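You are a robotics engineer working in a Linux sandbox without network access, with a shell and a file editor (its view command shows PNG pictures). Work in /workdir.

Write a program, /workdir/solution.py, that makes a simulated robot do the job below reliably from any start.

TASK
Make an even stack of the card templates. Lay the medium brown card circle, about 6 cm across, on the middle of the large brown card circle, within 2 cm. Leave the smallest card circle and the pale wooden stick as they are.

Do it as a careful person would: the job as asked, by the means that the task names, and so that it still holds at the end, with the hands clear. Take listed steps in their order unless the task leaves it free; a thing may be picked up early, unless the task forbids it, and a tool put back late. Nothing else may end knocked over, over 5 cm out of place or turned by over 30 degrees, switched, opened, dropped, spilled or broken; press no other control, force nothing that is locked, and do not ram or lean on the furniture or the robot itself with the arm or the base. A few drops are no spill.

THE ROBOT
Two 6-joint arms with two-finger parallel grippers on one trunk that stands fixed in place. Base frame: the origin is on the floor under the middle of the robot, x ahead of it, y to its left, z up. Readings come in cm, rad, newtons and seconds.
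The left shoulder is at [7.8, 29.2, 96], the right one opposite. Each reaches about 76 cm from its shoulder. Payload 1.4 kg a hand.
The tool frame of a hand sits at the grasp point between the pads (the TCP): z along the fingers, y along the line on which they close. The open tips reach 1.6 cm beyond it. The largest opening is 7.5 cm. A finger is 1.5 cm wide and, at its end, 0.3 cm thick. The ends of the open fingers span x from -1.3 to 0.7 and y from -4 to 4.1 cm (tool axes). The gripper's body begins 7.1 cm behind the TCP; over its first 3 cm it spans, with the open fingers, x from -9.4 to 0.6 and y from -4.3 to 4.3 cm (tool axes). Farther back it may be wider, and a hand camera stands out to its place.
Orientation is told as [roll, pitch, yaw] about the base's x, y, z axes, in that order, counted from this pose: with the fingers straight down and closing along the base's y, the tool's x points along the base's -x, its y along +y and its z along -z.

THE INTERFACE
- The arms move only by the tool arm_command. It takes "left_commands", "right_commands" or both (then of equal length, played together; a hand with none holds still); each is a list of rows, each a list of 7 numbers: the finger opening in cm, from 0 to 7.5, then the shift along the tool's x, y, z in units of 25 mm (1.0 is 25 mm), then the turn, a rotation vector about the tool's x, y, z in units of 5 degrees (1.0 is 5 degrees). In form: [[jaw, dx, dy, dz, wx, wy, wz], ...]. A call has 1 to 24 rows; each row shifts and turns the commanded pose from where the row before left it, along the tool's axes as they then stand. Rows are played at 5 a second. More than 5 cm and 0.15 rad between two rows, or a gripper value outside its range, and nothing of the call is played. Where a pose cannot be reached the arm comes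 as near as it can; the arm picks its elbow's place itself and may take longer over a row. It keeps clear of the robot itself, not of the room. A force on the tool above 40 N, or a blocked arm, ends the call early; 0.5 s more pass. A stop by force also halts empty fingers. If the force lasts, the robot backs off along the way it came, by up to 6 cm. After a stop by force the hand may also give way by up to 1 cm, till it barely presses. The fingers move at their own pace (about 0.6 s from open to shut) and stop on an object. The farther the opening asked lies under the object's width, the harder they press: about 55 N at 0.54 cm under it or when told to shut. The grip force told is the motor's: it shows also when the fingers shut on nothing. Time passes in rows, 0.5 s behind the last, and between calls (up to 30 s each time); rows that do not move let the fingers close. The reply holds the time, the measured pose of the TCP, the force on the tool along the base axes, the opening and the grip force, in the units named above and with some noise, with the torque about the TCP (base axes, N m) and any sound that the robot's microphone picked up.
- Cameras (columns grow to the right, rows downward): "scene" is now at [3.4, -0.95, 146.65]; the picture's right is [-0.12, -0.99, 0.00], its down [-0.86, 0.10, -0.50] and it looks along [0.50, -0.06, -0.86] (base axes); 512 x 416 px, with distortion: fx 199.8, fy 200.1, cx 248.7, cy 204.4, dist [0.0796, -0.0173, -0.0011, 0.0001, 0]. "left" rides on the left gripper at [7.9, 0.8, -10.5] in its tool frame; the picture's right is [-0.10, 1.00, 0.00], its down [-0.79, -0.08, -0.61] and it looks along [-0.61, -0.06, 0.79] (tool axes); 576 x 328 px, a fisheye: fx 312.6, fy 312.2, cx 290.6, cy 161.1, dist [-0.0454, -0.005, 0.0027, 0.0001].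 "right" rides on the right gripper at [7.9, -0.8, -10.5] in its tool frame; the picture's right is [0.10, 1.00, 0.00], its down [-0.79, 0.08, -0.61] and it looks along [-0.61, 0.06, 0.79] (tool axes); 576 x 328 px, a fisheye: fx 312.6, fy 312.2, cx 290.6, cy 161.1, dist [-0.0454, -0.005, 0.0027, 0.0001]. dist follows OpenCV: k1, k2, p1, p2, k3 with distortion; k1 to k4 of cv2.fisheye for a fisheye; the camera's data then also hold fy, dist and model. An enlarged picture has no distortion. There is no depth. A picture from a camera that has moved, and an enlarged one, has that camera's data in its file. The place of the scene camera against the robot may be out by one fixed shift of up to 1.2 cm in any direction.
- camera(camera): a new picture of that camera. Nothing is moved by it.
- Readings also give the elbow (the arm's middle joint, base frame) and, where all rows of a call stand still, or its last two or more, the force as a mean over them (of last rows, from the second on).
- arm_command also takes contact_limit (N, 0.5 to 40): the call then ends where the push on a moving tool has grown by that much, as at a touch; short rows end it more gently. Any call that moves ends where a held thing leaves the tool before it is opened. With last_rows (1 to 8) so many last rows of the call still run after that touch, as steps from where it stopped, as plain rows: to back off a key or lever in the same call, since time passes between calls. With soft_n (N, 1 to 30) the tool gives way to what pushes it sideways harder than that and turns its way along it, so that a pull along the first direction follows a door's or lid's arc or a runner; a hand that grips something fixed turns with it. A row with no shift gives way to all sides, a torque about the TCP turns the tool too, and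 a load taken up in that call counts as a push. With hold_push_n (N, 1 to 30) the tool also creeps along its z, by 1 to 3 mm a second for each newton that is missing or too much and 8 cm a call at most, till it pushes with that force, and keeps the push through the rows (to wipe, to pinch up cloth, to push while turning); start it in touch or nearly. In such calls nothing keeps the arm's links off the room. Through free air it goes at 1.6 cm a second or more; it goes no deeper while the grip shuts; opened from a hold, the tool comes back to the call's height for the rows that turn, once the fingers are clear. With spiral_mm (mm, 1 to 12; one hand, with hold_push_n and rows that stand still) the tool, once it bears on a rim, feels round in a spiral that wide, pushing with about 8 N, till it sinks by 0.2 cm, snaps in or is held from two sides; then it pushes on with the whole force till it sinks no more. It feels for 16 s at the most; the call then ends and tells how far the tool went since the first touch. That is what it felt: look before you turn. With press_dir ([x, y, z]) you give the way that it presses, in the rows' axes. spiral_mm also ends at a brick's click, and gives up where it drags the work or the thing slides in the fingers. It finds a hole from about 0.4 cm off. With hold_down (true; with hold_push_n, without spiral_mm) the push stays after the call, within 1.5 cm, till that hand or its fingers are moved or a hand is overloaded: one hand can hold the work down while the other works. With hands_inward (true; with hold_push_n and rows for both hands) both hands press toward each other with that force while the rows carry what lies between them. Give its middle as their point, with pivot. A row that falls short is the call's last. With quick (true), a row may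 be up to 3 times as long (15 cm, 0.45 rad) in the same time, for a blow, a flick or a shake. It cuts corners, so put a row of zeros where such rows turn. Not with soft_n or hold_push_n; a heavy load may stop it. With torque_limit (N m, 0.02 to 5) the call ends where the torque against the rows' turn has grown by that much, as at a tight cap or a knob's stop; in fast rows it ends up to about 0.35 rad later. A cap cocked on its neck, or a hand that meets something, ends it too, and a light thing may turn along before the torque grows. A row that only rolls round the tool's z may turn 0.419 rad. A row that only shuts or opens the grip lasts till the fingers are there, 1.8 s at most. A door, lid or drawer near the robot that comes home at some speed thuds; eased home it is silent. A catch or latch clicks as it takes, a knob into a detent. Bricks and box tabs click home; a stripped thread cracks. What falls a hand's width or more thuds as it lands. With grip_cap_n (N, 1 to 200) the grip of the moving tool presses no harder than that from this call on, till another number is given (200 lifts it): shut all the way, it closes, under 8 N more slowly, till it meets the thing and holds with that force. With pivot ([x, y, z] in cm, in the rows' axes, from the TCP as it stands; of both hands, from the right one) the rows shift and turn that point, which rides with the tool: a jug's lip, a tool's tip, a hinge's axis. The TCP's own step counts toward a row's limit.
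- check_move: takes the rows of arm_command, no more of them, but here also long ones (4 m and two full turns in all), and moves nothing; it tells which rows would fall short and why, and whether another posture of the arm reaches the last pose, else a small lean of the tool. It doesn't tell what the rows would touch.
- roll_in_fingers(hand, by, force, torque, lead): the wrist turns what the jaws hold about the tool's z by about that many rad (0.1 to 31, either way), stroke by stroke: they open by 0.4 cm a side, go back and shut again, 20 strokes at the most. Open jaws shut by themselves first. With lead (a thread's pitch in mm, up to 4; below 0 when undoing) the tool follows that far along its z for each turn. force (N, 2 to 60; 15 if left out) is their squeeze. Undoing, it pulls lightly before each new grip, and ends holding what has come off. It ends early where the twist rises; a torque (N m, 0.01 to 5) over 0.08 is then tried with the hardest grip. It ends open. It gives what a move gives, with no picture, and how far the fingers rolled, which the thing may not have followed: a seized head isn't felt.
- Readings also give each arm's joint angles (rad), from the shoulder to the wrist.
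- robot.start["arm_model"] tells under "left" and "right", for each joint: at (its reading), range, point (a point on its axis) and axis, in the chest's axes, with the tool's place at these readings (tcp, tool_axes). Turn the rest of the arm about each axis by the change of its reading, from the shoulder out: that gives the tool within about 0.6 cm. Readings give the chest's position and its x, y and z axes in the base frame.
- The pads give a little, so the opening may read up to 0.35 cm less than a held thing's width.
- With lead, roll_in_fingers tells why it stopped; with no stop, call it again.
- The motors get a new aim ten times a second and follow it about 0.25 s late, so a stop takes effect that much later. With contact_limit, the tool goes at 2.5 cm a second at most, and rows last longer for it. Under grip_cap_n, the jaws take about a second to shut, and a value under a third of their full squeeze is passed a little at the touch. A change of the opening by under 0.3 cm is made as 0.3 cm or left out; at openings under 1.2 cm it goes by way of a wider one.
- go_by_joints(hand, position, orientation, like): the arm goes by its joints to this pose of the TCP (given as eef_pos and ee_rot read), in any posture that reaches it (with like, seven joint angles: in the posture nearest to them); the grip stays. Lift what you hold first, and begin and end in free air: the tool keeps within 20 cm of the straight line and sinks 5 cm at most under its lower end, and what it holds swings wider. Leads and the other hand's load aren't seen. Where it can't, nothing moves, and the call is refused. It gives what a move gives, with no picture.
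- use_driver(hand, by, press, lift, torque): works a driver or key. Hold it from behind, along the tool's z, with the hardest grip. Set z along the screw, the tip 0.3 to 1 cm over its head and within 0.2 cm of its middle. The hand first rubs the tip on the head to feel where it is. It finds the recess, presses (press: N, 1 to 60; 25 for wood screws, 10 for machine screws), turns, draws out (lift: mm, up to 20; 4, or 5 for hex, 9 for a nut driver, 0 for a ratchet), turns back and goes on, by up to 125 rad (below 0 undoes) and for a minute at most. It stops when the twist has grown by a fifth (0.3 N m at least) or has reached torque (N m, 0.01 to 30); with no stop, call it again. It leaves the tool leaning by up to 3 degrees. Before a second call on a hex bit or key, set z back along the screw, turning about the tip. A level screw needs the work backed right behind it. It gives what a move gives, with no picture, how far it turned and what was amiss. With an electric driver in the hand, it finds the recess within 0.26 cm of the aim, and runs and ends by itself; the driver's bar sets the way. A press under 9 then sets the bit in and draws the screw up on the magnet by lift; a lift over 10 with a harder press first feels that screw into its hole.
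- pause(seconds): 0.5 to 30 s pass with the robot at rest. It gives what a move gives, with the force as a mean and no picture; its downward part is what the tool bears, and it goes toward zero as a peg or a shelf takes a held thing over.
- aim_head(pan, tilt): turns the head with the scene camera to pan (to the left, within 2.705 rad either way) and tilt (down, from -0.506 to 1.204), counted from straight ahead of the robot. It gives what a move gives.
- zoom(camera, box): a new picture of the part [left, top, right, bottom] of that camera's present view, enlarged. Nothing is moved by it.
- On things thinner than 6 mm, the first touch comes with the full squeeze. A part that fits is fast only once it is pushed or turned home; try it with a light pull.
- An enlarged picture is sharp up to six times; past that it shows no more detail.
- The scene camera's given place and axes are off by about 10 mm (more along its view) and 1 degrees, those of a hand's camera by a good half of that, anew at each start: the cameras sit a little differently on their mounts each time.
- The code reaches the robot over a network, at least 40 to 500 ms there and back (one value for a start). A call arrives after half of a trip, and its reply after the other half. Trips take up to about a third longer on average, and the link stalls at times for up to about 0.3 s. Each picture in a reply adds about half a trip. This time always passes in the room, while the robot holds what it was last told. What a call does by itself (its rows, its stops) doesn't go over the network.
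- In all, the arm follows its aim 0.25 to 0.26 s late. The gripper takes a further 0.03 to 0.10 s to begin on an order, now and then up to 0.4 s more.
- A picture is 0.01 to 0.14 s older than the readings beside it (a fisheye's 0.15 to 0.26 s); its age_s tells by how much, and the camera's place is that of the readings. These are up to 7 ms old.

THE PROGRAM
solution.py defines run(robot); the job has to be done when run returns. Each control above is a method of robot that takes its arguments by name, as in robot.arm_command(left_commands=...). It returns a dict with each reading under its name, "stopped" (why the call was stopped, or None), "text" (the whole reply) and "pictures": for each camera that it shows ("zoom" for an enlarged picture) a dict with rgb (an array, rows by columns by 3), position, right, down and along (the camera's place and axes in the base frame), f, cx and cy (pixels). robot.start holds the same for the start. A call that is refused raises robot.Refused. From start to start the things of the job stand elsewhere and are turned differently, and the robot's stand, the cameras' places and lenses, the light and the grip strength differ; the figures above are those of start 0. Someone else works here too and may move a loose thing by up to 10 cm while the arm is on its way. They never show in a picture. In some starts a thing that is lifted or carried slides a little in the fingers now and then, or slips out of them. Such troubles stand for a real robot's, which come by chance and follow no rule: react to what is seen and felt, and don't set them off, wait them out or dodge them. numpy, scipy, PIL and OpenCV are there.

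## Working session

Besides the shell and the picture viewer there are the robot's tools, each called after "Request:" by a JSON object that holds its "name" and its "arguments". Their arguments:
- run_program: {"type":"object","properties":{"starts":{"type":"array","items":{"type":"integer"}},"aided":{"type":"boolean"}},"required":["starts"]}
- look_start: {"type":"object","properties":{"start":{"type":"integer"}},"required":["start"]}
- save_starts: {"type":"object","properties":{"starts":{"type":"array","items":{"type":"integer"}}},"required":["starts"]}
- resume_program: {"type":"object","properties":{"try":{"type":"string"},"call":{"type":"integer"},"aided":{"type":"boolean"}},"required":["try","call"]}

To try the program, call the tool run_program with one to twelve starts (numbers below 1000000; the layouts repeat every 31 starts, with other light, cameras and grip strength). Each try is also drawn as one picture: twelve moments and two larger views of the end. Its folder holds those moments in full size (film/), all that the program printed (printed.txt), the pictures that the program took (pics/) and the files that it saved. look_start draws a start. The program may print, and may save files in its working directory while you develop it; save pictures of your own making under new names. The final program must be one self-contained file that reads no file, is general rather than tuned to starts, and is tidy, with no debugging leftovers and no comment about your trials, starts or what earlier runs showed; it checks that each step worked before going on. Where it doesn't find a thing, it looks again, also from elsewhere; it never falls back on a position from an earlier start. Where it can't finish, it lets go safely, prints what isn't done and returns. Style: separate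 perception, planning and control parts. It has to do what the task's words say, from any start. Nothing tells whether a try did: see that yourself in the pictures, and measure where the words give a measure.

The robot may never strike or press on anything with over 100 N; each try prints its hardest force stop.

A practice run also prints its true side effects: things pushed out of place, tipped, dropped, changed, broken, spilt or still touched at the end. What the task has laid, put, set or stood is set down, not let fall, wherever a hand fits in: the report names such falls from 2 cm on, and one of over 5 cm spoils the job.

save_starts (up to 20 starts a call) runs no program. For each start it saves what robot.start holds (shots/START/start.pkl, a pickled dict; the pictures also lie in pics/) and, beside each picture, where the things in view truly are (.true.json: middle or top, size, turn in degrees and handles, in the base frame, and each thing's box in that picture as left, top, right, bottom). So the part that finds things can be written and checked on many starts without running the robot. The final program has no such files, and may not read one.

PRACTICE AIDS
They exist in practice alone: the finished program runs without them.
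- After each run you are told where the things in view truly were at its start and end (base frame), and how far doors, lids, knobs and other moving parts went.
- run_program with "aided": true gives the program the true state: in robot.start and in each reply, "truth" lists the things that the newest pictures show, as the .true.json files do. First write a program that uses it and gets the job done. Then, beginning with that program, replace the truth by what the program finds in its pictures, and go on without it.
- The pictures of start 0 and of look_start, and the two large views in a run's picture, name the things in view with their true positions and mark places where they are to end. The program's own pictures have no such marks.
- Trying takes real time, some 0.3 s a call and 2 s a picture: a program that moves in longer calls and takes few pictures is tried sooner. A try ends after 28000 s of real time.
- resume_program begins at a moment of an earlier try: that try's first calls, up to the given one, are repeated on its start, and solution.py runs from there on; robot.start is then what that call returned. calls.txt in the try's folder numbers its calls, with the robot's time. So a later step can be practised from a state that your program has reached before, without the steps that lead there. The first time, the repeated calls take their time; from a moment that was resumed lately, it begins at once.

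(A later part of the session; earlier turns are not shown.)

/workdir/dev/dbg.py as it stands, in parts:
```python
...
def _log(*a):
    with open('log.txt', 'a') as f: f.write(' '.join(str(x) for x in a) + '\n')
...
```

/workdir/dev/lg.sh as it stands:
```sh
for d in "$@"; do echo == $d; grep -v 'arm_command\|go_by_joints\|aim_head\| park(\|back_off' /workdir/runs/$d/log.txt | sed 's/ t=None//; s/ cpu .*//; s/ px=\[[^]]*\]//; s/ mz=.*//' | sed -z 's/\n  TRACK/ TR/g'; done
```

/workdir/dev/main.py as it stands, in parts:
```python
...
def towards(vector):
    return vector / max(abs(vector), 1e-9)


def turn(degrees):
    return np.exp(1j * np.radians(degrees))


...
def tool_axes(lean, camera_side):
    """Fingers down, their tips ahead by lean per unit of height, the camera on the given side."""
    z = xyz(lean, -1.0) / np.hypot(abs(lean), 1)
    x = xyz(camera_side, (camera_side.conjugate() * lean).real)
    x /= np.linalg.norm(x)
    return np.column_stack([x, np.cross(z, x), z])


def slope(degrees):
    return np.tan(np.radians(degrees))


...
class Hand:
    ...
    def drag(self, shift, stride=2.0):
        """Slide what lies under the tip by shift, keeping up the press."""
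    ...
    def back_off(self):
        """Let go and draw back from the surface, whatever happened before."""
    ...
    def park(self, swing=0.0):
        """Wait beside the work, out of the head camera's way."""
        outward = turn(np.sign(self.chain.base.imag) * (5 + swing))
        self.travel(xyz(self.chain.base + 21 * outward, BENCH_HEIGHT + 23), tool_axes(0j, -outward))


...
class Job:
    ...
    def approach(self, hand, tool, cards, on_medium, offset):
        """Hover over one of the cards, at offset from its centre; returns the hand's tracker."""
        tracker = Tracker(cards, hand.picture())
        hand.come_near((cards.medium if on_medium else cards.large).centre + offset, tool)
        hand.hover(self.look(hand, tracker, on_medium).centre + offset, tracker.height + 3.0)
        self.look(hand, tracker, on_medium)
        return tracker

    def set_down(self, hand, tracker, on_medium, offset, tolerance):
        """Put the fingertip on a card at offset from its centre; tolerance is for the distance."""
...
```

Request:
{"name": "run_program", "arguments": {"starts": [33,9,10,14], "aided": true}}

```text
start 33: the program ran to its end; ended at 110 s after 76 calls; force stops 0; side effects: none; picture: runs/029_start33/film.png
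truly, at the start (base frame, cm): medium card circle middle [50.5, 9.3, 75.3], its own corners [[48.3, 11.5, 75.3], [48.3, 7.2, 75.3], [52.7, 7.2, 75.3], [52.7, 11.5, 75.3]], 100% lying open; large card circle middle [38.0, 0.0, 75.3], its own corners [[32.3, 5.7, 75.3], [32.3, -5.7, 75.3], [43.7, -5.7, 75.3], [43.7, 5.7, 75.3]], 100% lying open; wooden stuffing stick middle [48.2, -0.7, 75.9], turned -96.0 degrees; small card circle middle [54.6, 3.9, 75.3], its own corners [[53.2, 5.3, 75.3], [53.2, 2.5, 75.3], [55.9, 2.5, 75.3], [55.9, 5.3, 75.3]], 100% lying open; lilac felt sheet middle [36.4, 21.4, 75.4], its own corners [[26.8, 32.4, 75.3], [24.7, 10.8, 75.1], [45.6, 8.3, 75.4], [44.8, 34.8, 75.4]], 100% lying open; metal ruler middle [41.2, -13.2, 75.1], turned 14.0 degrees; pink felt sheet middle [37.2, 32.8, 75.4], its own corners [[25.7, 41.0, 75.1], [24.6, 27.8, 75.1], [44.0, 20.4, 75.5], [47.0, 47.1, 75.2]], 100% lying open; cutting mat middle [44.6, 15.6, 75.1], turned -90.0 degrees; short pencil middle [49.5, 19.5, 75.7], turned -78.0 degrees; pink felt circle middle [35.0, -22.5, 75.1], its own corners [[32.9, -20.4, 75.1], [32.9, -24.6, 75.1], [37.1, -24.6, 75.1], [37.1, -20.4, 75.1]], 100% lying open; pink felt circle middle [27.8, -23.0, 75.1], its own corners [[25.7, -20.9, 75.1], [25.7, -25.1, 75.1], [29.9, -25.1, 75.1], [29.9, -20.9, 75.1]], 100% lying open; small white felt dot middle [41.5, -23.5, 75.1], its own corners [[40.1, -22.1, 75.1], [40.1, -24.9, 75.1], [42.9, -24.9, 75.1], [42.9, -22.1, 75.1]], 100% lying open; purple felt offcut middle [55.6, 27.2, 75.5], its own corners [[52.3, 37.8, 75.4], [50.4, 17.1, 75.4], [62.5, 13.7, 75.4], [55.2, 40.2, 75.3]], 100% lying open; lilac felt circle middle [35.0, -29.5, 75.1], its own corners [[32.9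, -27.4, 75.1], [32.9, -31.6, 75.1], [37.1, -31.6, 75.1], [37.1, -27.4, 75.1]], 100% lying open; lilac felt circle middle [27.8, -30.0, 75.1], its own corners [[25.7, -27.9, 75.1], [25.7, -32.1, 75.1], [29.9, -32.1, 75.1], [29.9, -27.9, 75.1]], 100% lying open; drawing compass middle [60.1, 29.9, 75.7], turned -90.0 degrees
truly, at the end (base frame, cm): medium card circle middle [38.1, 0.0, 75.4], its own corners [[36.0, 2.1, 75.4], [36.0, -2.2, 75.4], [40.3, -2.1, 75.4], [40.3, 2.2, 75.4]], 100% lying open; large card circle middle [37.8, -0.1, 75.3], its own corners [[32.1, 5.6, 75.3], [32.1, -5.8, 75.3], [43.5, -5.9, 75.3], [43.5, 5.6, 75.3]], 100% lying open; wooden stuffing stick middle [48.2, -0.7, 75.9], turned -97.0 degrees; small card circle middle [54.5, 3.9, 75.3], its own corners [[53.2, 5.3, 75.3], [53.2, 2.5, 75.3], [55.9, 2.5, 75.3], [55.9, 5.3, 75.3]], 100% lying open; lilac felt circle middle [27.8, -30.0, 75.1], its own corners [[25.7, -27.9, 75.1], [25.7, -32.1, 75.1], [29.9, -32.1, 75.1], [29.9, -27.9, 75.1]], 100% lying open; small purple felt dot middle [27.0, -36.0, 75.1], its own corners [[25.6, -34.6, 75.1], [25.6, -37.4, 75.1], [28.4, -37.4, 75.1], [28.4, -34.6, 75.1]], 100% lying open; glue gun switch middle [35.0, -53.0, 87.6], slid to 0.0 (shut 0.0, open 1.2); lilac felt circle middle [35.0, -29.5, 75.1], its own corners [[32.9, -27.4, 75.1], [32.9, -31.6, 75.1], [37.1, -31.6, 75.1], [37.1, -27.4, 75.1]], 100% lying open; coral felt flower middle [33.8, -36.8, 75.1], its own corners [[32.1, -34.5, 75.1], [31.0, -37.7, 75.1], [36.6, -37.7, 75.1], [35.5, -34.5, 75.1]], 100% lying open; pink felt circle middle [27.8, -23.0, 75.1], its own corners [[25.7, -20.9, 75.1], [25.7, -25.1, 75.1], [29.9, -25.1, 75.1], [29.9, -20.9, 75.1]], 100% lying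 open; pink felt flower middle [28.0, -42.0, 75.1], its own corners [[26.3, -39.7, 75.1], [25.2, -42.9, 75.1], [30.8, -42.9, 75.1], [29.7, -39.7, 75.1]], 100% lying open; pink felt sheet middle [37.2, 32.8, 75.4], its own corners [[25.7, 41.0, 75.1], [24.6, 27.8, 75.1], [44.0, 20.4, 75.5], [47.0, 47.1, 75.2]], 100% lying open; glue gun trigger middle [35.0, -51.2, 82.1], slid to -0.0 (shut 0.0, open 1.2); pink felt circle middle [35.0, -22.5, 75.1], its own corners [[32.9, -20.4, 75.1], [32.9, -24.6, 75.1], [37.1, -24.6, 75.1], [37.1, -20.4, 75.1]], 100% lying open; lilac felt sheet middle [36.4, 21.4, 75.4], its own corners [[26.8, 32.4, 75.3], [24.7, 10.8, 75.1], [45.5, 8.3, 75.4], [44.8, 34.8, 75.4]], 100% lying open; light felt leaf middle [41.5, -32.0, 75.1], its own corners [[40.2, -29.5, 75.1], [40.8, -33.4, 75.1], [42.8, -34.5, 75.1], [42.2, -30.6, 75.1]], 100% lying open
truly, parts that move: compass leg turns from 8 (shut) to 90 (open) degrees: 48.1 at the start, 48.1 to 48.1 on the way, 48.1 at the end; glue gun switch slides from 0 (shut) to 12 (open) mm: 0 at the start, 0 to 0 on the way, 0 at the end; glue gun trigger slides from 0 (shut) to 12 (open) mm: -0 at the start, -0 to -0 on the way, -0 at the end
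The medium card lies 0.4 cm from the middle of the large one.

start 9: the program ran to its end; ended at 85 s after 78 calls; force stops 0; side effects: none; picture: runs/029_start9/film.png
truly, at the start (base frame, cm): medium card circle middle [50.5, 4.3, 75.3], its own corners [[48.3, 6.5, 75.3], [48.3, 2.2, 75.3], [52.7, 2.2, 75.3], [52.7, 6.5, 75.3]], 100% lying open; large card circle middle [38.0, -5.0, 75.3], its own corners [[32.3, 0.7, 75.3], [32.3, -10.7, 75.3], [43.7, -10.7, 75.3], [43.7, 0.7, 75.3]], 100% lying open; wooden stuffing stick middle [53.2, -9.1, 75.9], turned 168.0 degrees; small card circle middle [54.6, -1.1, 75.3], its own corners [[53.2, 0.3, 75.3], [53.2, -2.5, 75.3], [55.9, -2.5, 75.3], [55.9, 0.3, 75.3]], 100% lying open; lilac felt sheet middle [36.4, 16.4, 75.4], its own corners [[26.8, 27.4, 75.3], [24.7, 5.8, 75.1], [45.6, 3.3, 75.4], [44.8, 29.8, 75.4]], 100% lying open; pink felt sheet middle [37.2, 27.8, 75.4], its own corners [[25.7, 36.0, 75.1], [24.6, 22.8, 75.1], [44.0, 15.4, 75.5], [47.0, 42.1, 75.2]], 100% lying open; cutting mat middle [44.6, 10.6, 75.1], turned -90.0 degrees; short pencil middle [49.5, 14.5, 75.7], turned -78.0 degrees; purple felt offcut middle [55.6, 22.2, 75.5], its own corners [[52.3, 32.8, 75.4], [50.4, 12.1, 75.4], [62.5, 8.7, 75.4], [55.2, 35.2, 75.3]], 100% lying open; metal ruler middle [41.1, -18.3, 75.1], turned 14.0 degrees; pink felt circle middle [27.8, -28.0, 75.1], its own corners [[25.7, -25.9, 75.1], [25.7, -30.1, 75.1], [29.9, -30.1, 75.1], [29.9, -25.9, 75.1]], 100% lying open; drawing compass middle [60.1, 24.9, 75.7], turned -90.0 degrees; pink felt circle middle [35.0, -27.5, 75.1], its own corners [[32.9, -25.4, 75.1], [32.9, -29.6, 75.1], [37.1, -29.6, 75.1], [37.1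, -25.4, 75.1]], 100% lying open; doll leg middle [52.4, 39.6, 77.1], turned to -0.0 degrees (shut -12.0, open 85.0); small white felt dot middle [41.5, -28.5, 75.1], its own corners [[40.1, -27.1, 75.1], [40.1, -29.9, 75.1], [42.9, -29.9, 75.1], [42.9, -27.1, 75.1]], 100% lying open; blue felt offcut middle [42.1, 46.1, 75.1], its own corners [[32.7, 41.6, 75.1], [30.5, 36.8, 75.1], [48.6, 38.7, 75.1], [49.7, 64.1, 75.1]], 100% lying open
truly, at the end (base frame, cm): medium card circle middle [38.2, -4.8, 75.4], its own corners [[36.0, -2.8, 75.4], [36.2, -7.1, 75.4], [40.5, -6.8, 75.4], [40.3, -2.5, 75.4]], 100% lying open; large card circle middle [38.1, -4.8, 75.3], its own corners [[32.4, 0.9, 75.3], [32.5, -10.6, 75.3], [43.9, -10.5, 75.3], [43.8, 1.0, 75.3]], 100% lying open; wooden stuffing stick middle [53.2, -9.1, 75.9], turned 168.0 degrees; small card circle middle [54.5, -1.1, 75.3], its own corners [[53.2, 0.2, 75.3], [53.2, -2.5, 75.3], [55.9, -2.5, 75.3], [55.9, 0.2, 75.3]], 100% lying open; lilac felt circle middle [27.8, -35.0, 75.1], its own corners [[25.7, -32.9, 75.1], [25.7, -37.1, 75.1], [29.9, -37.1, 75.1], [29.9, -32.9, 75.1]], 100% lying open; pink felt circle middle [27.8, -28.0, 75.1], its own corners [[25.7, -25.9, 75.1], [25.7, -30.1, 75.1], [29.9, -30.1, 75.1], [29.9, -25.9, 75.1]], 100% lying open; lilac felt circle middle [35.0, -34.5, 75.1], its own corners [[32.9, -32.4, 75.1], [32.9, -36.6, 75.1], [37.1, -36.6, 75.1], [37.1, -32.4, 75.1]], 100% lying open; small purple felt dot middle [27.0, -41.0, 75.1], its own corners [[25.6, -39.6, 75.1], [25.6, -42.4, 75.1], [28.4, -42.4, 75.1], [28.4, -39.6, 75.1]], 100% lying open; pink felt circle middle [35.0, -27.5, 75.1], its own corners [[32.9, -25.4, 75.1], [32.9, -29.6, 75.1], [37.1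, -29.6, 75.1], [37.1, -25.4, 75.1]], 100% lying open; pink felt sheet middle [37.2, 27.8, 75.4], its own corners [[25.7, 36.0, 75.1], [24.6, 22.8, 75.1], [44.0, 15.4, 75.5], [47.0, 42.1, 75.2]], 100% lying open; coral felt flower middle [33.8, -41.8, 75.1], its own corners [[32.1, -39.5, 75.1], [31.0, -42.7, 75.1], [36.5, -42.7, 75.1], [35.5, -39.5, 75.1]], 100% lying open; small white felt dot middle [41.5, -28.5, 75.1], its own corners [[40.1, -27.1, 75.1], [40.1, -29.9, 75.1], [42.9, -29.9, 75.1], [42.9, -27.1, 75.1]], 100% lying open; pink felt flower middle [28.0, -47.0, 75.1], its own corners [[26.3, -44.7, 75.1], [25.2, -47.9, 75.1], [30.7, -47.9, 75.1], [29.7, -44.7, 75.1]], 100% lying open; light felt leaf middle [41.5, -37.1, 75.1], its own corners [[40.2, -34.6, 75.1], [40.8, -38.4, 75.1], [42.8, -39.5, 75.1], [42.2, -35.6, 75.1]], 100% lying open; glue gun switch middle [35.0, -58.0, 87.6], slid to 0.0 (shut 0.0, open 1.2); lilac felt sheet middle [36.4, 16.4, 75.4], its own corners [[26.8, 27.4, 75.3], [24.7, 5.8, 75.1], [45.6, 3.3, 75.4], [44.8, 29.8, 75.4]], 100% lying open
truly, parts that move: doll leg turns from -12 (shut) to 85 (open) degrees: -0 at the start, -0 to -0 on the way, -0 at the end; glue gun trigger slides from 0 (shut) to 12 (open) mm: -0 at the start, -0 to -0 on the way, -0 at the end; glue gun switch slides from 0 (shut) to 12 (open) mm: 0 at the start, 0 to 0 on the way, 0 at the end; compass leg turns from 8 (shut) to 90 (open) degrees: 48.1 at the start, 48.1 to 48.1 on the way, 48.1 at the end
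The medium card lies 0.2 cm from the middle of the large one.

start 10: the program ran to its end; ended at 104 s after 100 calls; force stops 0; side effects: none; picture: runs/029_start10/film.png
truly, at the start (base frame, cm): medium card circle middle [50.5, 4.3, 75.3], its own corners [[48.3, 6.5, 75.3], [48.3, 2.2, 75.3], [52.7, 2.2, 75.3], [52.7, 6.5, 75.3]], 100% lying open; large card circle middle [38.0, -5.0, 75.3], its own corners [[32.3, 0.7, 75.3], [32.3, -10.7, 75.3], [43.7, -10.7, 75.3], [43.7, 0.7, 75.3]], 100% lying open; wooden stuffing stick middle [55.1, -3.5, 75.9], turned 42.0 degrees; small card circle middle [54.6, -1.1, 75.3], its own corners [[53.2, 0.3, 75.3], [53.2, -2.5, 75.3], [55.9, -2.5, 75.3], [55.9, 0.3, 75.3]], 100% lying open; pink felt sheet middle [37.2, 27.8, 75.4], its own corners [[25.7, 36.0, 75.1], [24.6, 22.8, 75.1], [44.0, 15.4, 75.5], [47.0, 42.1, 75.2]], 100% lying open; lilac felt sheet middle [36.4, 16.4, 75.4], its own corners [[26.8, 27.4, 75.3], [24.7, 5.8, 75.1], [45.6, 3.3, 75.4], [44.8, 29.8, 75.4]], 100% lying open; short pencil middle [49.5, 14.5, 75.7], turned -78.0 degrees; cutting mat middle [44.6, 10.6, 75.1], turned -90.0 degrees; purple felt offcut middle [55.6, 22.2, 75.5], its own corners [[52.3, 32.8, 75.4], [50.4, 12.1, 75.4], [62.5, 8.7, 75.4], [55.2, 35.2, 75.3]], 100% lying open; doll leg middle [52.4, 39.6, 77.1], turned to -0.0 degrees (shut -12.0, open 85.0); drawing compass middle [60.1, 24.9, 75.7], turned -90.0 degrees; blue felt offcut middle [42.1, 46.1, 75.1], its own corners [[32.7, 41.6, 75.1], [30.5, 36.8, 75.1], [48.6, 38.7, 75.1], [49.7, 64.1, 75.1]], 100% lying open; metal ruler middle [41.1, -18.3, 75.1], turned 14.0 degrees; doll leg middle [61.1, 38.5, 77.1], turned to -0.1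 degrees (shut -12.0, open 85.0); pink felt circle middle [27.8, -28.0, 75.1], its own corners [[25.7, -25.9, 75.1], [25.7, -30.1, 75.1], [29.9, -30.1, 75.1], [29.9, -25.9, 75.1]], 100% lying open; pink felt circle middle [35.0, -27.5, 75.1], its own corners [[32.9, -25.4, 75.1], [32.9, -29.6, 75.1], [37.1, -29.6, 75.1], [37.1, -25.4, 75.1]], 100% lying open
truly, at the end (base frame, cm): medium card circle middle [37.6, -4.6, 75.4], its own corners [[34.6, -3.8, 75.4], [36.7, -7.5, 75.4], [40.5, -5.5, 75.4], [38.4, -1.7, 75.4]], 100% lying open; large card circle middle [37.4, -4.6, 75.3], its own corners [[31.2, 0.7, 75.3], [32.1, -10.7, 75.3], [43.5, -9.8, 75.3], [42.6, 1.6, 75.3]], 100% lying open; wooden stuffing stick middle [55.1, -3.5, 75.9], turned 42.0 degrees; small card circle middle [54.6, -1.1, 75.3], its own corners [[53.2, 0.3, 75.3], [53.2, -2.5, 75.3], [55.9, -2.5, 75.3], [55.9, 0.3, 75.3]], 100% lying open; lilac felt circle middle [27.8, -35.0, 75.1], its own corners [[25.7, -32.9, 75.1], [25.7, -37.1, 75.1], [29.9, -37.1, 75.1], [29.9, -32.9, 75.1]], 100% lying open; pink felt circle middle [27.8, -28.0, 75.1], its own corners [[25.7, -25.9, 75.1], [25.7, -30.1, 75.1], [29.9, -30.1, 75.1], [29.9, -25.9, 75.1]], 100% lying open; lilac felt circle middle [35.0, -34.5, 75.1], its own corners [[32.9, -32.4, 75.1], [32.9, -36.6, 75.1], [37.1, -36.6, 75.1], [37.1, -32.4, 75.1]], 100% lying open; small purple felt dot middle [27.0, -41.0, 75.1], its own corners [[25.6, -39.6, 75.1], [25.6, -42.4, 75.1], [28.4, -42.4, 75.1], [28.4, -39.6, 75.1]], 100% lying open; pink felt circle middle [35.0, -27.5, 75.1], its own corners [[32.9, -25.4, 75.1], [32.9, -29.6, 75.1], [37.1, -29.6, 75.1], [37.1, -25.4, 75.1]], 100% lying open; pink felt sheet middle [37.2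, 27.8, 75.4], its own corners [[25.7, 36.0, 75.1], [24.6, 22.8, 75.1], [44.0, 15.4, 75.5], [47.0, 42.1, 75.2]], 100% lying open; coral felt flower middle [33.8, -41.8, 75.1], its own corners [[32.1, -39.5, 75.1], [31.0, -42.7, 75.1], [36.5, -42.7, 75.1], [35.5, -39.5, 75.1]], 100% lying open; small white felt dot middle [41.5, -28.5, 75.1], its own corners [[40.1, -27.1, 75.1], [40.1, -29.9, 75.1], [42.9, -29.9, 75.1], [42.9, -27.1, 75.1]], 100% lying open; pink felt flower middle [28.0, -47.0, 75.1], its own corners [[26.3, -44.7, 75.1], [25.2, -47.9, 75.1], [30.7, -47.9, 75.1], [29.7, -44.7, 75.1]], 100% lying open; light felt leaf middle [41.5, -37.1, 75.1], its own corners [[40.2, -34.6, 75.1], [40.8, -38.4, 75.1], [42.8, -39.5, 75.1], [42.2, -35.6, 75.1]], 100% lying open; glue gun switch middle [35.0, -58.0, 87.6], slid to 0.0 (shut 0.0, open 1.2); lilac felt sheet middle [36.4, 16.4, 75.4], its own corners [[26.8, 27.4, 75.3], [24.7, 5.8, 75.1], [45.6, 3.3, 75.4], [44.8, 29.8, 75.4]], 100% lying open
truly, parts that move: doll leg turns from -12 (shut) to 85 (open) degrees: -0 at the start, -0 to -0 on the way, -0 at the end; doll leg turns from -12 (shut) to 85 (open) degrees: -0.1 at the start, -0.1 to -0.1 on the way, -0.1 at the end; doll leg turns from -12 (shut) to 85 (open) degrees: -0 at the start, -0 to -0 on the way, -0 at the end; near doll arm turns from -40 (shut) to 170 (open) degrees: 0 at the start, 0 to 0 on the way, 0 at the end; glue gun trigger slides from 0 (shut) to 12 (open) mm: -0 at the start, -0 to -0 on the way, -0 at the end; glue gun switch slides from 0 (shut) to 12 (open) mm: 0 at the start, 0 to 0 on the way, 0 at the end; compass leg turns from 8 (shut) to 90 (open) degrees: 48.1 at the start, 48.1 to 48.1 on the way, 48.1 at the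 end
The medium card lies 0.2 cm from the middle of the large one.

start 14: the program ran to its end; ended at 114 s after 84 calls; force stops 0; side effects: none; picture: runs/029_start14/film.png
truly, at the start (base frame, cm): medium card circle middle [45.5, -0.7, 75.3], its own corners [[43.3, 1.5, 75.3], [43.3, -2.8, 75.3], [47.7, -2.8, 75.3], [47.7, 1.5, 75.3]], 100% lying open; large card circle middle [33.0, -10.0, 75.3], its own corners [[27.3, -4.3, 75.3], [27.3, -15.7, 75.3], [38.7, -15.7, 75.3], [38.7, -4.3, 75.3]], 100% lying open; wooden stuffing stick middle [48.0, -14.5, 75.9], turned -13.0 degrees; small card circle middle [49.6, -6.1, 75.3], its own corners [[48.2, -4.7, 75.3], [48.2, -7.5, 75.3], [50.9, -7.5, 75.3], [50.9, -4.7, 75.3]], 100% lying open; metal ruler middle [36.1, -23.3, 75.1], turned 14.0 degrees; lilac felt sheet middle [31.4, 11.4, 75.4], its own corners [[21.8, 22.4, 75.3], [19.7, 0.8, 75.1], [40.6, -1.7, 75.4], [39.8, 24.8, 75.4]], 100% lying open; pink felt sheet middle [32.2, 22.8, 75.4], its own corners [[20.7, 31.0, 75.1], [19.6, 17.8, 75.1], [39.0, 10.4, 75.5], [42.0, 37.1, 75.2]], 100% lying open; pink felt circle middle [30.0, -32.5, 75.1], its own corners [[27.9, -30.4, 75.1], [27.9, -34.6, 75.1], [32.1, -34.6, 75.1], [32.1, -30.4, 75.1]], 100% lying open; small white felt dot middle [36.5, -33.5, 75.1], its own corners [[35.1, -32.1, 75.1], [35.1, -34.9, 75.1], [37.9, -34.9, 75.1], [37.9, -32.1, 75.1]], 100% lying open; cutting mat middle [39.6, 5.6, 75.1], turned -90.0 degrees; short pencil middle [44.5, 9.5, 75.7], turned -78.0 degrees; pink felt circle middle [22.8, -33.0, 75.1], its own corners [[20.7, -30.9, 75.1], [20.7, -35.1, 75.1], [24.9, -35.1, 75.1], [24.9, -30.9, 75.1]], 100% lying open; lilac felt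 circle middle [30.0, -39.5, 75.1], its own corners [[27.9, -37.4, 75.1], [27.9, -41.6, 75.1], [32.1, -41.6, 75.1], [32.1, -37.4, 75.1]], 100% lying open; purple felt offcut middle [50.6, 17.2, 75.5], its own corners [[47.3, 27.8, 75.4], [45.4, 7.1, 75.4], [57.5, 3.7, 75.4], [50.2, 30.2, 75.3]], 100% lying open; light felt leaf middle [36.5, -42.1, 75.1], its own corners [[35.1, -39.5, 75.1], [35.8, -43.4, 75.1], [37.8, -44.5, 75.1], [37.2, -40.6, 75.1]], 100% lying open; doll bonnet middle [51.0, -37.4, 75.8], its own corners [[45.6, -31.6, 75.1], [45.6, -43.4, 75.1], [56.4, -43.4, 75.1], [56.4, -31.6, 75.1]], 94% lying open
truly, at the end (base frame, cm): medium card circle middle [33.0, -9.9, 75.4], its own corners [[31.0, -7.5, 75.4], [30.6, -11.8, 75.4], [34.9, -12.2, 75.4], [35.3, -7.9, 75.4]], 100% lying open; large card circle middle [32.8, -10.0, 75.3], its own corners [[27.0, -4.3, 75.3], [27.1, -15.8, 75.3], [38.5, -15.7, 75.3], [38.4, -4.2, 75.3]], 100% lying open; wooden stuffing stick middle [48.0, -14.5, 75.9], turned -13.0 degrees; small card circle middle [49.5, -6.1, 75.3], its own corners [[48.2, -4.8, 75.3], [48.2, -7.5, 75.3], [50.9, -7.5, 75.3], [50.9, -4.8, 75.3]], 100% lying open; pink felt circle middle [30.0, -32.5, 75.1], its own corners [[27.9, -30.4, 75.1], [27.9, -34.6, 75.1], [32.1, -34.6, 75.1], [32.1, -30.4, 75.1]], 100% lying open; pink felt circle middle [22.8, -33.0, 75.1], its own corners [[20.7, -30.9, 75.1], [20.7, -35.1, 75.1], [24.9, -35.1, 75.1], [24.9, -30.9, 75.1]], 100% lying open; lilac felt circle middle [30.0, -39.5, 75.1], its own corners [[27.9, -37.4, 75.1], [27.9, -41.6, 75.1], [32.1, -41.6, 75.1], [32.1, -37.4, 75.1]], 100% lying open; lilac felt circle middle [22.8, -40.0, 75.1], its own corners [[20.7, -37.9, 75.1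], [20.7, -42.1, 75.1], [24.9, -42.1, 75.1], [24.9, -37.9, 75.1]], 100% lying open; pink felt sheet middle [32.2, 22.8, 75.4], its own corners [[20.7, 31.0, 75.1], [19.6, 17.8, 75.1], [39.0, 10.4, 75.5], [42.0, 37.1, 75.2]], 100% lying open; small white felt dot middle [36.5, -33.5, 75.1], its own corners [[35.1, -32.1, 75.1], [35.1, -34.9, 75.1], [37.9, -34.9, 75.1], [37.9, -32.1, 75.1]], 100% lying open; metal ruler middle [36.1, -23.3, 75.1], turned 14.0 degrees; blue felt offcut middle [37.1, 41.1, 75.1], its own corners [[27.7, 36.6, 75.1], [25.5, 31.8, 75.1], [43.6, 33.7, 75.1], [44.7, 59.1, 75.1]], 100% lying open; light felt leaf middle [36.5, -42.1, 75.1], its own corners [[35.1, -39.5, 75.1], [35.8, -43.4, 75.1], [37.8, -44.5, 75.1], [37.2, -40.6, 75.1]], 100% lying open; small purple felt dot middle [22.0, -46.0, 75.1], its own corners [[20.6, -44.6, 75.1], [20.6, -47.4, 75.1], [23.4, -47.4, 75.1], [23.4, -44.6, 75.1]], 100% lying open; coral felt flower middle [28.8, -46.8, 75.1], its own corners [[27.1, -44.5, 75.1], [26.0, -47.7, 75.1], [31.5, -47.7, 75.1], [30.5, -44.5, 75.1]], 100% lying open; doll leg middle [47.4, 34.6, 77.1], turned to -0.0 degrees (shut -12.0, open 85.0)
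truly, parts that move: doll leg turns from -12 (shut) to 85 (open) degrees: -0 at the start, -0 to -0 on the way, -0 at the end; doll ear turns from -60 (shut) to 60 (open) degrees: 0.1 at the start, 0.1 to 0.1 on the way, 0.1 at the end; near doll arm turns from -40 (shut) to 170 (open) degrees: 0 at the start, 0 to 0 on the way, 0 at the end; compass leg turns from 8 (shut) to 90 (open) degrees: 48.1 at the start, 48.1 to 48.1 on the way, 48.1 at the end
The medium card lies 0.2 cm from the middle of the large one.
```

```bash
cd /workdir; cat > dev/hack.py <<'EOF'

# ======================= dev-only emulated troubles =======================
_real_stack = Job.stack
_real_slide = Job.slide
_H = dict(done=False, short=False)
def _shove(job, layout, on_medium, shift):
    hand = job.left if on_medium else job.right
    card = layout.medium if on_medium else layout.large
    inward = towards(hand.chain.base - card.centre)
    offset = 0.5 * towards(shift) if on_medium else 4 * towards(shift)
    tracker = job.approach(hand, tool_axes(-inward * slope(15), inward * turn(75 if on_medium else -75)), layout, on_medium, offset)
    job.set_down(hand, tracker, on_medium, offset, 0.7)
    hand.drag(shift)
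    hand.back_off(); hand.park()
def _stack(self, layout):
    if not _H['done']:
        _H['done'] = True
        _log('HACK', MODE)
        if MODE[0] == 'medium': _shove(self, layout, True, MODE[1])
        if MODE[0] == 'large': _shove(self, layout, False, MODE[1])
        if MODE[0] == 'short': _H['short'] = True
        _log('HACK END')
    return _real_stack(self, layout)
def _slide(self, hand, tracker, goal, *a, **k):
    if _H['short'] and goal == 0:
        _H['short'] = False
        goal = MODE[1]
        self.pushed += MODE[2]
    return _real_slide(self, hand, tracker, goal, *a, **k)
Job.stack, Job.slide = _stack, _slide
EOF
cat > dev/mkh.sh <<'EOF'
(cat /workdir/dev/main.py /workdir/dev/dbg.py; echo "MODE = $1"; cat /workdir/dev/hack.py) > /workdir/solution.py
EOF
bash dev/mkh.sh "('short', 2.2+0.8j, 2.0+0.5j)"; python -c "import solution"
```

```text
(no output)
```

Request:
{"name": "run_program", "arguments": {"starts": [40,43], "aided": true}}

```text
start 40: the program ran to its end; ended at 150 s after 154 calls; force stops 0; side effects: none; picture: runs/030_start40/film.png
truly, at the start (base frame, cm): medium card circle middle [50.5, 4.3, 75.3], its own corners [[48.3, 6.5, 75.3], [48.3, 2.2, 75.3], [52.7, 2.2, 75.3], [52.7, 6.5, 75.3]], 100% lying open; large card circle middle [38.0, -5.0, 75.3], its own corners [[32.3, 0.7, 75.3], [32.3, -10.7, 75.3], [43.7, -10.7, 75.3], [43.7, 0.7, 75.3]], 100% lying open; wooden stuffing stick middle [53.2, -9.1, 75.9], turned 168.0 degrees; small card circle middle [54.6, -1.1, 75.3], its own corners [[53.2, 0.3, 75.3], [53.2, -2.5, 75.3], [55.9, -2.5, 75.3], [55.9, 0.3, 75.3]], 100% lying open; lilac felt sheet middle [36.4, 16.4, 75.4], its own corners [[26.8, 27.4, 75.3], [24.7, 5.8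, 75.1], [45.6, 3.3, 75.4], [44.8, 29.8, 75.4]], 100% lying open; metal ruler middle [41.1, -18.3, 75.1], turned 14.0 degrees; pink felt sheet middle [37.2, 27.8, 75.4], its own corners [[25.7, 36.0, 75.1], [24.6, 22.8, 75.1], [44.0, 15.4, 75.5], [47.0, 42.1, 75.2]], 100% lying open; cutting mat middle [44.6, 10.6, 75.1], turned -90.0 degrees; pink felt circle middle [35.0, -27.5, 75.1], its own corners [[32.9, -25.4, 75.1], [32.9, -29.6, 75.1], [37.1, -29.6, 75.1], [37.1, -25.4, 75.1]], 100% lying open; short pencil middle [49.5, 14.5, 75.7], turned -78.0 degrees; small white felt dot middle [41.5, -28.5, 75.1], its own corners [[40.1, -27.1, 75.1], [40.1, -29.9, 75.1], [42.9, -29.9, 75.1], [42.9, -27.1, 75.1]], 100% lying open; pink felt circle middle [27.8, -28.0, 75.1], its own corners [[25.7, -25.9, 75.1], [25.7, -30.1, 75.1], [29.9, -30.1, 75.1], [29.9, -25.9, 75.1]], 100% lying open; purple felt offcut middle [55.6, 22.2, 75.5], its own corners [[52.3, 32.8, 75.4], [50.4, 12.1, 75.4], [62.5, 8.7, 75.4], [55.2, 35.2, 75.3]], 100% lying open; lilac felt circle middle [35.0, -34.5, 75.1], its own corners [[32.9, -32.4, 75.1], [32.9, -36.6, 75.1], [37.1, -36.6, 75.1], [37.1, -32.4, 75.1]], 100% lying open; lilac felt circle middle [27.8, -35.0, 75.1], its own corners [[25.7, -32.9, 75.1], [25.7, -37.1, 75.1], [29.9, -37.1, 75.1], [29.9, -32.9, 75.1]], 100% lying open; light felt leaf middle [41.5, -37.1, 75.1], its own corners [[40.2, -34.6, 75.1], [40.8, -38.4, 75.1], [42.8, -39.5, 75.1], [42.2, -35.6, 75.1]], 100% lying open
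truly, at the end (base frame, cm): medium card circle middle [36.3, -6.0, 75.4], its own corners [[34.0, -4.0, 75.4], [34.4, -8.3, 75.4], [38.7, -7.9, 75.4], [38.3, -3.6, 75.4]], 100% lying open; large card circle middle [36.1, -5.9, 75.3], its own corners [[30.6, 0.1, 75.3], [30.2, -11.4, 75.3], [41.6, -11.8, 75.3], [42.1, -0.4, 75.3]], 100% lying open; wooden stuffing stick middle [53.2, -9.1, 75.9], turned 168.0 degrees; small card circle middle [54.6, -1.1, 75.3], its own corners [[53.2, 0.2, 75.3], [53.2, -2.5, 75.3], [55.9, -2.5, 75.3], [55.9, 0.2, 75.3]], 100% lying open; lilac felt circle middle [27.8, -35.0, 75.1], its own corners [[25.7, -32.9, 75.1], [25.7, -37.1, 75.1], [29.9, -37.1, 75.1], [29.9, -32.9, 75.1]], 100% lying open; pink felt circle middle [27.8, -28.0, 75.1], its own corners [[25.7, -25.9, 75.1], [25.7, -30.1, 75.1], [29.9, -30.1, 75.1], [29.9, -25.9, 75.1]], 100% lying open; lilac felt circle middle [35.0, -34.5, 75.1], its own corners [[32.9, -32.4, 75.1], [32.9, -36.6, 75.1], [37.1, -36.6, 75.1], [37.1, -32.4, 75.1]], 100% lying open; small purple felt dot middle [27.0, -41.0, 75.1], its own corners [[25.6, -39.6, 75.1], [25.6, -42.4, 75.1], [28.4, -42.4, 75.1], [28.4, -39.6, 75.1]], 100% lying open; pink felt circle middle [35.0, -27.5, 75.1], its own corners [[32.9, -25.4, 75.1], [32.9, -29.6, 75.1], [37.1, -29.6, 75.1], [37.1, -25.4, 75.1]], 100% lying open; pink felt sheet middle [37.2, 27.8, 75.4], its own corners [[25.7, 36.0, 75.1], [24.6, 22.8, 75.1], [44.0, 15.4, 75.5], [47.0, 42.1, 75.2]], 100% lying open; coral felt flower middle [33.8, -41.8, 75.1], its own corners [[32.1, -39.5, 75.1], [31.0, -42.7, 75.1], [36.5, -42.7, 75.1], [35.5, -39.5, 75.1]], 100% lying open; small white felt dot middle [41.5, -28.5, 75.1], its own corners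 [[40.1, -27.1, 75.1], [40.1, -29.9, 75.1], [42.9, -29.9, 75.1], [42.9, -27.1, 75.1]], 100% lying open; pink felt flower middle [28.0, -47.0, 75.1], its own corners [[26.3, -44.7, 75.1], [25.2, -47.9, 75.1], [30.7, -47.9, 75.1], [29.7, -44.7, 75.1]], 100% lying open; light felt leaf middle [41.5, -37.1, 75.1], its own corners [[40.2, -34.6, 75.1], [40.8, -38.4, 75.1], [42.8, -39.5, 75.1], [42.2, -35.6, 75.1]], 100% lying open; glue gun switch middle [35.0, -58.0, 87.6], slid to 0.0 (shut 0.0, open 1.2); lilac felt sheet middle [36.4, 16.4, 75.4], its own corners [[26.8, 27.4, 75.3], [24.7, 5.8, 75.1], [45.6, 3.3, 75.4], [44.8, 29.8, 75.4]], 100% lying open
truly, parts that move: glue gun switch slides from 0 (shut) to 12 (open) mm: 0 at the start, 0 to 0 on the way, 0 at the end; compass leg turns from 8 (shut) to 90 (open) degrees: 48.1 at the start, 48.1 to 48.1 on the way, 48.1 at the end
The medium card lies 0.2 cm from the middle of the large one.

start 43: the program ran to its end; ended at 184 s after 188 calls; force stops 0; side effects: none; picture: runs/030_start43/film.png
truly, at the start (base frame, cm): medium card circle middle [45.5, 9.3, 75.3], its own corners [[43.3, 11.5, 75.3], [43.3, 7.2, 75.3], [47.7, 7.2, 75.3], [47.7, 11.5, 75.3]], 100% lying open; large card circle middle [33.0, 0.0, 75.3], its own corners [[27.3, 5.7, 75.3], [27.3, -5.7, 75.3], [38.7, -5.7, 75.3], [38.7, 5.7, 75.3]], 100% lying open; wooden stuffing stick middle [47.5, -3.5, 75.9], turned 14.0 degrees; small card circle middle [49.6, 3.9, 75.3], its own corners [[48.2, 5.3, 75.3], [48.2, 2.5, 75.3], [50.9, 2.5, 75.3], [50.9, 5.3, 75.3]], 100% lying open; metal ruler middle [36.2, -13.2, 75.1], turned 14.0 degrees; lilac felt sheet middle [31.4, 21.4, 75.4], its own corners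 [[21.8, 32.4, 75.3], [19.7, 10.8, 75.1], [40.6, 8.3, 75.4], [39.8, 34.8, 75.4]], 100% lying open; pink felt circle middle [30.0, -22.5, 75.1], its own corners [[27.9, -20.4, 75.1], [27.9, -24.6, 75.1], [32.1, -24.6, 75.1], [32.1, -20.4, 75.1]], 100% lying open; cutting mat middle [39.6, 15.6, 75.1], turned -90.0 degrees; pink felt circle middle [22.8, -23.0, 75.1], its own corners [[20.7, -20.9, 75.1], [20.7, -25.1, 75.1], [24.9, -25.1, 75.1], [24.9, -20.9, 75.1]], 100% lying open; short pencil middle [44.5, 19.5, 75.7], turned -78.0 degrees; pink felt sheet middle [32.2, 32.8, 75.4], its own corners [[20.7, 41.0, 75.1], [19.6, 27.8, 75.1], [39.0, 20.4, 75.5], [42.0, 47.1, 75.2]], 100% lying open; small white felt dot middle [36.5, -23.5, 75.1], its own corners [[35.1, -22.1, 75.1], [35.1, -24.9, 75.1], [37.9, -24.9, 75.1], [37.9, -22.1, 75.1]], 100% lying open; lilac felt circle middle [30.0, -29.5, 75.1], its own corners [[27.9, -27.4, 75.1], [27.9, -31.6, 75.1], [32.1, -31.6, 75.1], [32.1, -27.4, 75.1]], 100% lying open; lilac felt circle middle [22.8, -30.0, 75.1], its own corners [[20.7, -27.9, 75.1], [20.7, -32.1, 75.1], [24.9, -32.1, 75.1], [24.9, -27.9, 75.1]], 100% lying open; purple felt offcut middle [50.6, 27.2, 75.5], its own corners [[47.3, 37.8, 75.4], [45.4, 17.1, 75.4], [57.5, 13.7, 75.4], [50.2, 40.2, 75.3]], 100% lying open; light felt leaf middle [36.5, -32.0, 75.1], its own corners [[35.2, -29.5, 75.1], [35.8, -33.4, 75.1], [37.8, -34.5, 75.1], [37.2, -30.6, 75.1]], 100% lying open
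truly, at the end (base frame, cm): medium card circle middle [31.5, -1.0, 75.4], its own corners [[29.1, 0.8, 75.4], [29.7, -3.5, 75.4], [34.0, -2.8, 75.4], [33.3, 1.5, 75.4]], 100% lying open; large card circle middle [31.3, -0.8, 75.3], its own corners [[26.1, 5.4, 75.3], [25.2, -6.1, 75.3], [36.6, -7.0, 75.3], [37.5, 4.4, 75.3]], 100% lying open; wooden stuffing stick middle [47.4, -3.5, 75.9], turned 14.0 degrees; small card circle middle [49.5, 3.9, 75.3], its own corners [[48.2, 5.3, 75.3], [48.2, 2.5, 75.3], [50.9, 2.5, 75.3], [50.9, 5.3, 75.3]], 100% lying open; glue gun switch middle [30.0, -53.0, 87.6], slid to 0.0 (shut 0.0, open 1.2); lilac felt circle middle [30.0, -29.5, 75.1], its own corners [[27.9, -27.4, 75.1], [27.9, -31.6, 75.1], [32.1, -31.6, 75.1], [32.1, -27.4, 75.1]], 100% lying open; pink felt sheet middle [32.2, 32.8, 75.4], its own corners [[20.7, 41.0, 75.1], [19.6, 27.8, 75.1], [39.0, 20.4, 75.5], [42.0, 47.1, 75.2]], 100% lying open; lilac felt circle middle [22.8, -30.0, 75.1], its own corners [[20.7, -27.9, 75.1], [20.7, -32.1, 75.1], [24.9, -32.1, 75.1], [24.9, -27.9, 75.1]], 100% lying open; coral felt flower middle [28.8, -36.8, 75.1], its own corners [[27.1, -34.5, 75.1], [26.0, -37.7, 75.1], [31.6, -37.7, 75.1], [30.5, -34.5, 75.1]], 100% lying open; small purple felt dot middle [22.0, -36.0, 75.1], its own corners [[20.6, -34.6, 75.1], [20.6, -37.4, 75.1], [23.4, -37.4, 75.1], [23.4, -34.6, 75.1]], 100% lying open; glue gun trigger middle [30.0, -51.2, 82.1], slid to -0.0 (shut 0.0, open 1.2); light felt leaf middle [36.5, -32.0, 75.1], its own corners [[35.2, -29.5, 75.1], [35.8, -33.4, 75.1], [37.8, -34.5, 75.1], [37.2, -30.6, 75.1]], 100% lying open; pink felt circle middle [30.0, -22.5, 75.1], its own corners [[27.9, -20.4, 75.1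], [27.9, -24.6, 75.1], [32.1, -24.6, 75.1], [32.1, -20.4, 75.1]], 100% lying open; pink felt circle middle [22.8, -23.0, 75.1], its own corners [[20.7, -20.9, 75.1], [20.7, -25.1, 75.1], [24.9, -25.1, 75.1], [24.9, -20.9, 75.1]], 100% lying open; pink felt flower middle [23.0, -42.0, 75.1], its own corners [[21.3, -39.7, 75.1], [20.2, -42.9, 75.1], [25.8, -42.9, 75.1], [24.7, -39.7, 75.1]], 100% lying open; lilac felt sheet middle [31.4, 21.4, 75.4], its own corners [[21.8, 32.4, 75.3], [19.7, 10.8, 75.1], [40.6, 8.3, 75.4], [39.8, 34.8, 75.4]], 100% lying open
truly, parts that move: doll leg turns from -12 (shut) to 85 (open) degrees: -0 at the start, -0 to -0 on the way, -0 at the end; glue gun trigger slides from 0 (shut) to 12 (open) mm: -0 at the start, -0 to -0 on the way, -0 at the end; compass leg turns from 8 (shut) to 90 (open) degrees: 48.1 at the start, 48.1 to 48.1 on the way, 48.1 at the end; glue gun switch slides from 0 (shut) to 12 (open) mm: 0 at the start, 0 to 0 on the way, 0 at the end
The medium card lies 0.1 cm from the middle of the large one.
```

```bash
cd /workdir; bash dev/lg.sh 030_start40 | grep -v check_move | cut -c1-210 | tail -62; bash dev/lg.sh 030_start43 | grep  "PRINT\|SURVEY\|move_large\|stack"; bash dev/mkh.sh "('medium', -1+0j + 6*np.exp(-2.0j)*0 + (-4.5+0j)*0 + (3.5+2j))"
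```

```text
   [80] zoom TRUE L=(37.90,-5.10) M-L=(2.30,0.90) |2.47|
   find_outline (40.05,-4.62)
SURVEY L=(37.85,-5.62) r=8.01 M-L=(2.20,1.00) r=2.97
 stack(.)
   can_press left ['(41.66,-3.88)', '(39.46,-4.88)'] z=[-0.18 -0.47 -0.86] x=[-0.8   0.57 -0.15] -> True
 approach(left, ., ., True, (1.61,0.73))
   [82] camera TRUE L=(37.90,-5.10) M-L=(2.30,0.90) |2.47|
left come_near((41.66,-3.88), .)
   [84] camera TRUE L=(37.90,-5.10) M-L=(2.30,0.90) |2.47|
   find_outline (40.78,-3.81) TR L=(38.53,-4.76) M-L=(2.25,0.95) |2.44| tip-M=(2.93,5.61) |6.33| h=75.85 tilt=[-0.57 -4.06] yaw=0.0 range=14.27 sup=[0.62]
   [86] camera TRUE L=(37.90,-5.10) M-L=(2.30,0.90) |2.47|
   find_outline (40.44,-3.84) TR L=(38.19,-4.79) M-L=(2.25,0.95) |2.44| tip-M=(1.99,0.67) |2.10| h=75.83 tilt=[-1.2 -4.3] yaw=0.0 range=14.27 sup=[0.62]
   [87] zoom TRUE L=(37.90,-5.10) M-L=(2.30,0.90) |2.47|
   has_changed False
 set_down(left, ., True, (1.61,0.73), 0.50)
left land((42.05,-3.11), 75.83, 3.00)
   [94] camera TRUE L=(37.90,-5.10) M-L=(2.30,0.90) |2.47|
   find_outline (40.44,-3.79) TR L=(38.12,-4.54) M-L=(2.26,0.92) |2.44| tip-M=(1.64,0.60) |1.75| h=75.86 tilt=[-1.43 -4.3 ] yaw=0.0 range=14.49 sup=[0.64]
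 slide_to_middle(left, right, .)
   holder_options 73 options
   can_press right ['(32.55,-6.81)'] z=[ 0.06  0.03 -1.  ] x=[ 0.83 -0.56  0.04] -> True
 approach(right, ., ., False, (-5.57,-2.26))
   [96] camera TRUE L=(37.90,-5.10) M-L=(2.30,0.90) |2.47|
right come_near((32.55,-6.81), .)
   [98] camera TRUE L=(37.90,-5.10) M-L=(2.30,0.90) |2.47| TR L=(37.44,-5.12) M-L=(2.26,0.92) |2.44| tip-M=(-7.74,-2.63) |8.18| h=75.42 tilt=[-0.66  0.05] yaw=0.0 range=14.42 sup=[0.54]
   [100] camera TRUE L=(37.90,-5.10) M-L=(2.30,0.90) |2.47| TR L=(37.49,-5.18) M-L=(2.26,0.92) |2.44| tip-M=(-8.03,-3.14) |8.62| h=75.28 tilt=[-1.49 -0.07] yaw=0.0 range=14.42 sup=[0.53]
 set_down(right, ., False, (-5.57,-2.26), 0.70)
right land((31.92,-7.45), 75.28, 3.00)
   [107] camera TRUE L=(37.90,-5.10) M-L=(2.30,0.90) |2.47| TR L=(37.50,-5.06) M-L=(2.26,0.92) |2.44| tip-M=(-7.97,-3.37) |8.66| h=75.42 tilt=[-1.18 -0.47] yaw=0.0 range=14.60 sup=[0.48]
right press(6.00)
left drag(0, 2.00)
   [109] camera TRUE L=(37.90,-5.10) M-L=(2.30,0.90) |2.47|
   find_outline (40.38,-3.67) TR L=(38.13,-4.54) M-L=(2.23,0.89) |2.40| tip-M=(1.65,0.62) |1.76| h=75.86 tilt=[-1.3  -4.36] yaw=0.0 range=14.53 sup=[0.59]
left drag((-2.23,-0.89), 1.30)
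   [113] camera TRUE L=(37.90,-5.10) M-L=(0.10,-0.10) |0.14|
   find_outline (38.15,-4.64) TR L=(37.97,-4.45) M-L=(0.17,-0.17) |0.24| tip-M=(1.61,0.65) |1.74| h=75.85 tilt=[-1.41 -4.3 ] yaw=0.0 range=14.55 sup=[0.61]
right lift(2.00)
left lift(2.00)
   [125] camera TRUE L=(37.80,-5.10) M-L=(0.10,-0.10) |0.14|
   [126] zoom TRUE L=(37.80,-5.10) M-L=(0.10,-0.10) |0.14|
   [127] zoom TRUE L=(37.80,-5.10) M-L=(0.10,-0.10) |0.14|
   find_outline (37.82,-5.63)
SURVEY L=(37.77,-5.63) r=8.00 M-L=(0.05,0.00) r=2.97
 move_large(., (-1.84,-0.42))
 approach(right, ., ., False, (-4.35,-3.34))
   [128] camera TRUE L=(37.80,-5.10) M-L=(0.10,-0.10) |0.14|
right come_near((33.42,-8.96), .)
   [130] camera TRUE L=(37.80,-5.10) M-L=(0.10,-0.10) |0.14| TR L=(38.33,-5.32) M-L=(0.05,0.00) |0.05| tip-M=(-6.35,-4.82) |7.98| h=75.47 tilt=[-0.9  -2.35] yaw=0.0 range=14.31 sup=[0.75]
   [132] camera TRUE L=(37.80,-5.10) M-L=(0.10,-0.10) |0.14| TR L=(38.21,-5.05) M-L=(0.05,0.00) |0.05| tip-M=(-4.06,-3.37) |5.27| h=75.49 tilt=[-0.86 -1.88] yaw=0.0 range=14.31 sup=[0.72]
   [133] zoom TRUE L=(37.80,-5.10) M-L=(0.10,-0.10) |0.14|
   has_changed False
 set_down(right, ., False, (-4.35,-3.34), 0.70)
right land((33.86,-8.39), 75.49, 3.00)
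   [141] camera TRUE L=(37.80,-5.10) M-L=(0.10,-0.10) |0.14| TR L=(38.08,-5.08) M-L=(0.05,0.00) |0.05| tip-M=(-4.35,-3.45) |5.55| h=75.48 tilt=[-0.85 -1.78] yaw=0.0 range=14.46 sup=[0.81]
right drag((-1.84,-0.42))
right lift(2.00)
   [152] camera TRUE L=(36.10,-5.90) M-L=(0.20,-0.10) |0.22|
   [153] zoom TRUE L=(36.10,-5.90) M-L=(0.20,-0.10) |0.22|
   [154] zoom TRUE L=(36.10,-5.90) M-L=(0.20,-0.10) |0.22|
   find_outline (36.25,-6.37)
SURVEY L=(36.10,-6.42) r=8.01 M-L=(0.15,0.05) r=2.97
PRINT The medium card lies 0.2 cm from the middle of the large one.
SURVEY L=(35.11,0.24) r=8.35 M-L=(12.93,9.80) r=3.10
 stack(.)
SURVEY L=(35.26,0.54) r=8.35 M-L=(2.30,0.90) r=3.10
 stack(.)
SURVEY L=(35.24,0.57) r=8.35 M-L=(0.10,-0.10) r=3.10
 move_large(., (-2.13,-0.83))
SURVEY L=(33.39,-0.63) r=8.35 M-L=(0.10,-0.10) r=3.10
PRINT The medium card lies 0.1 cm from the middle of the large one.
```

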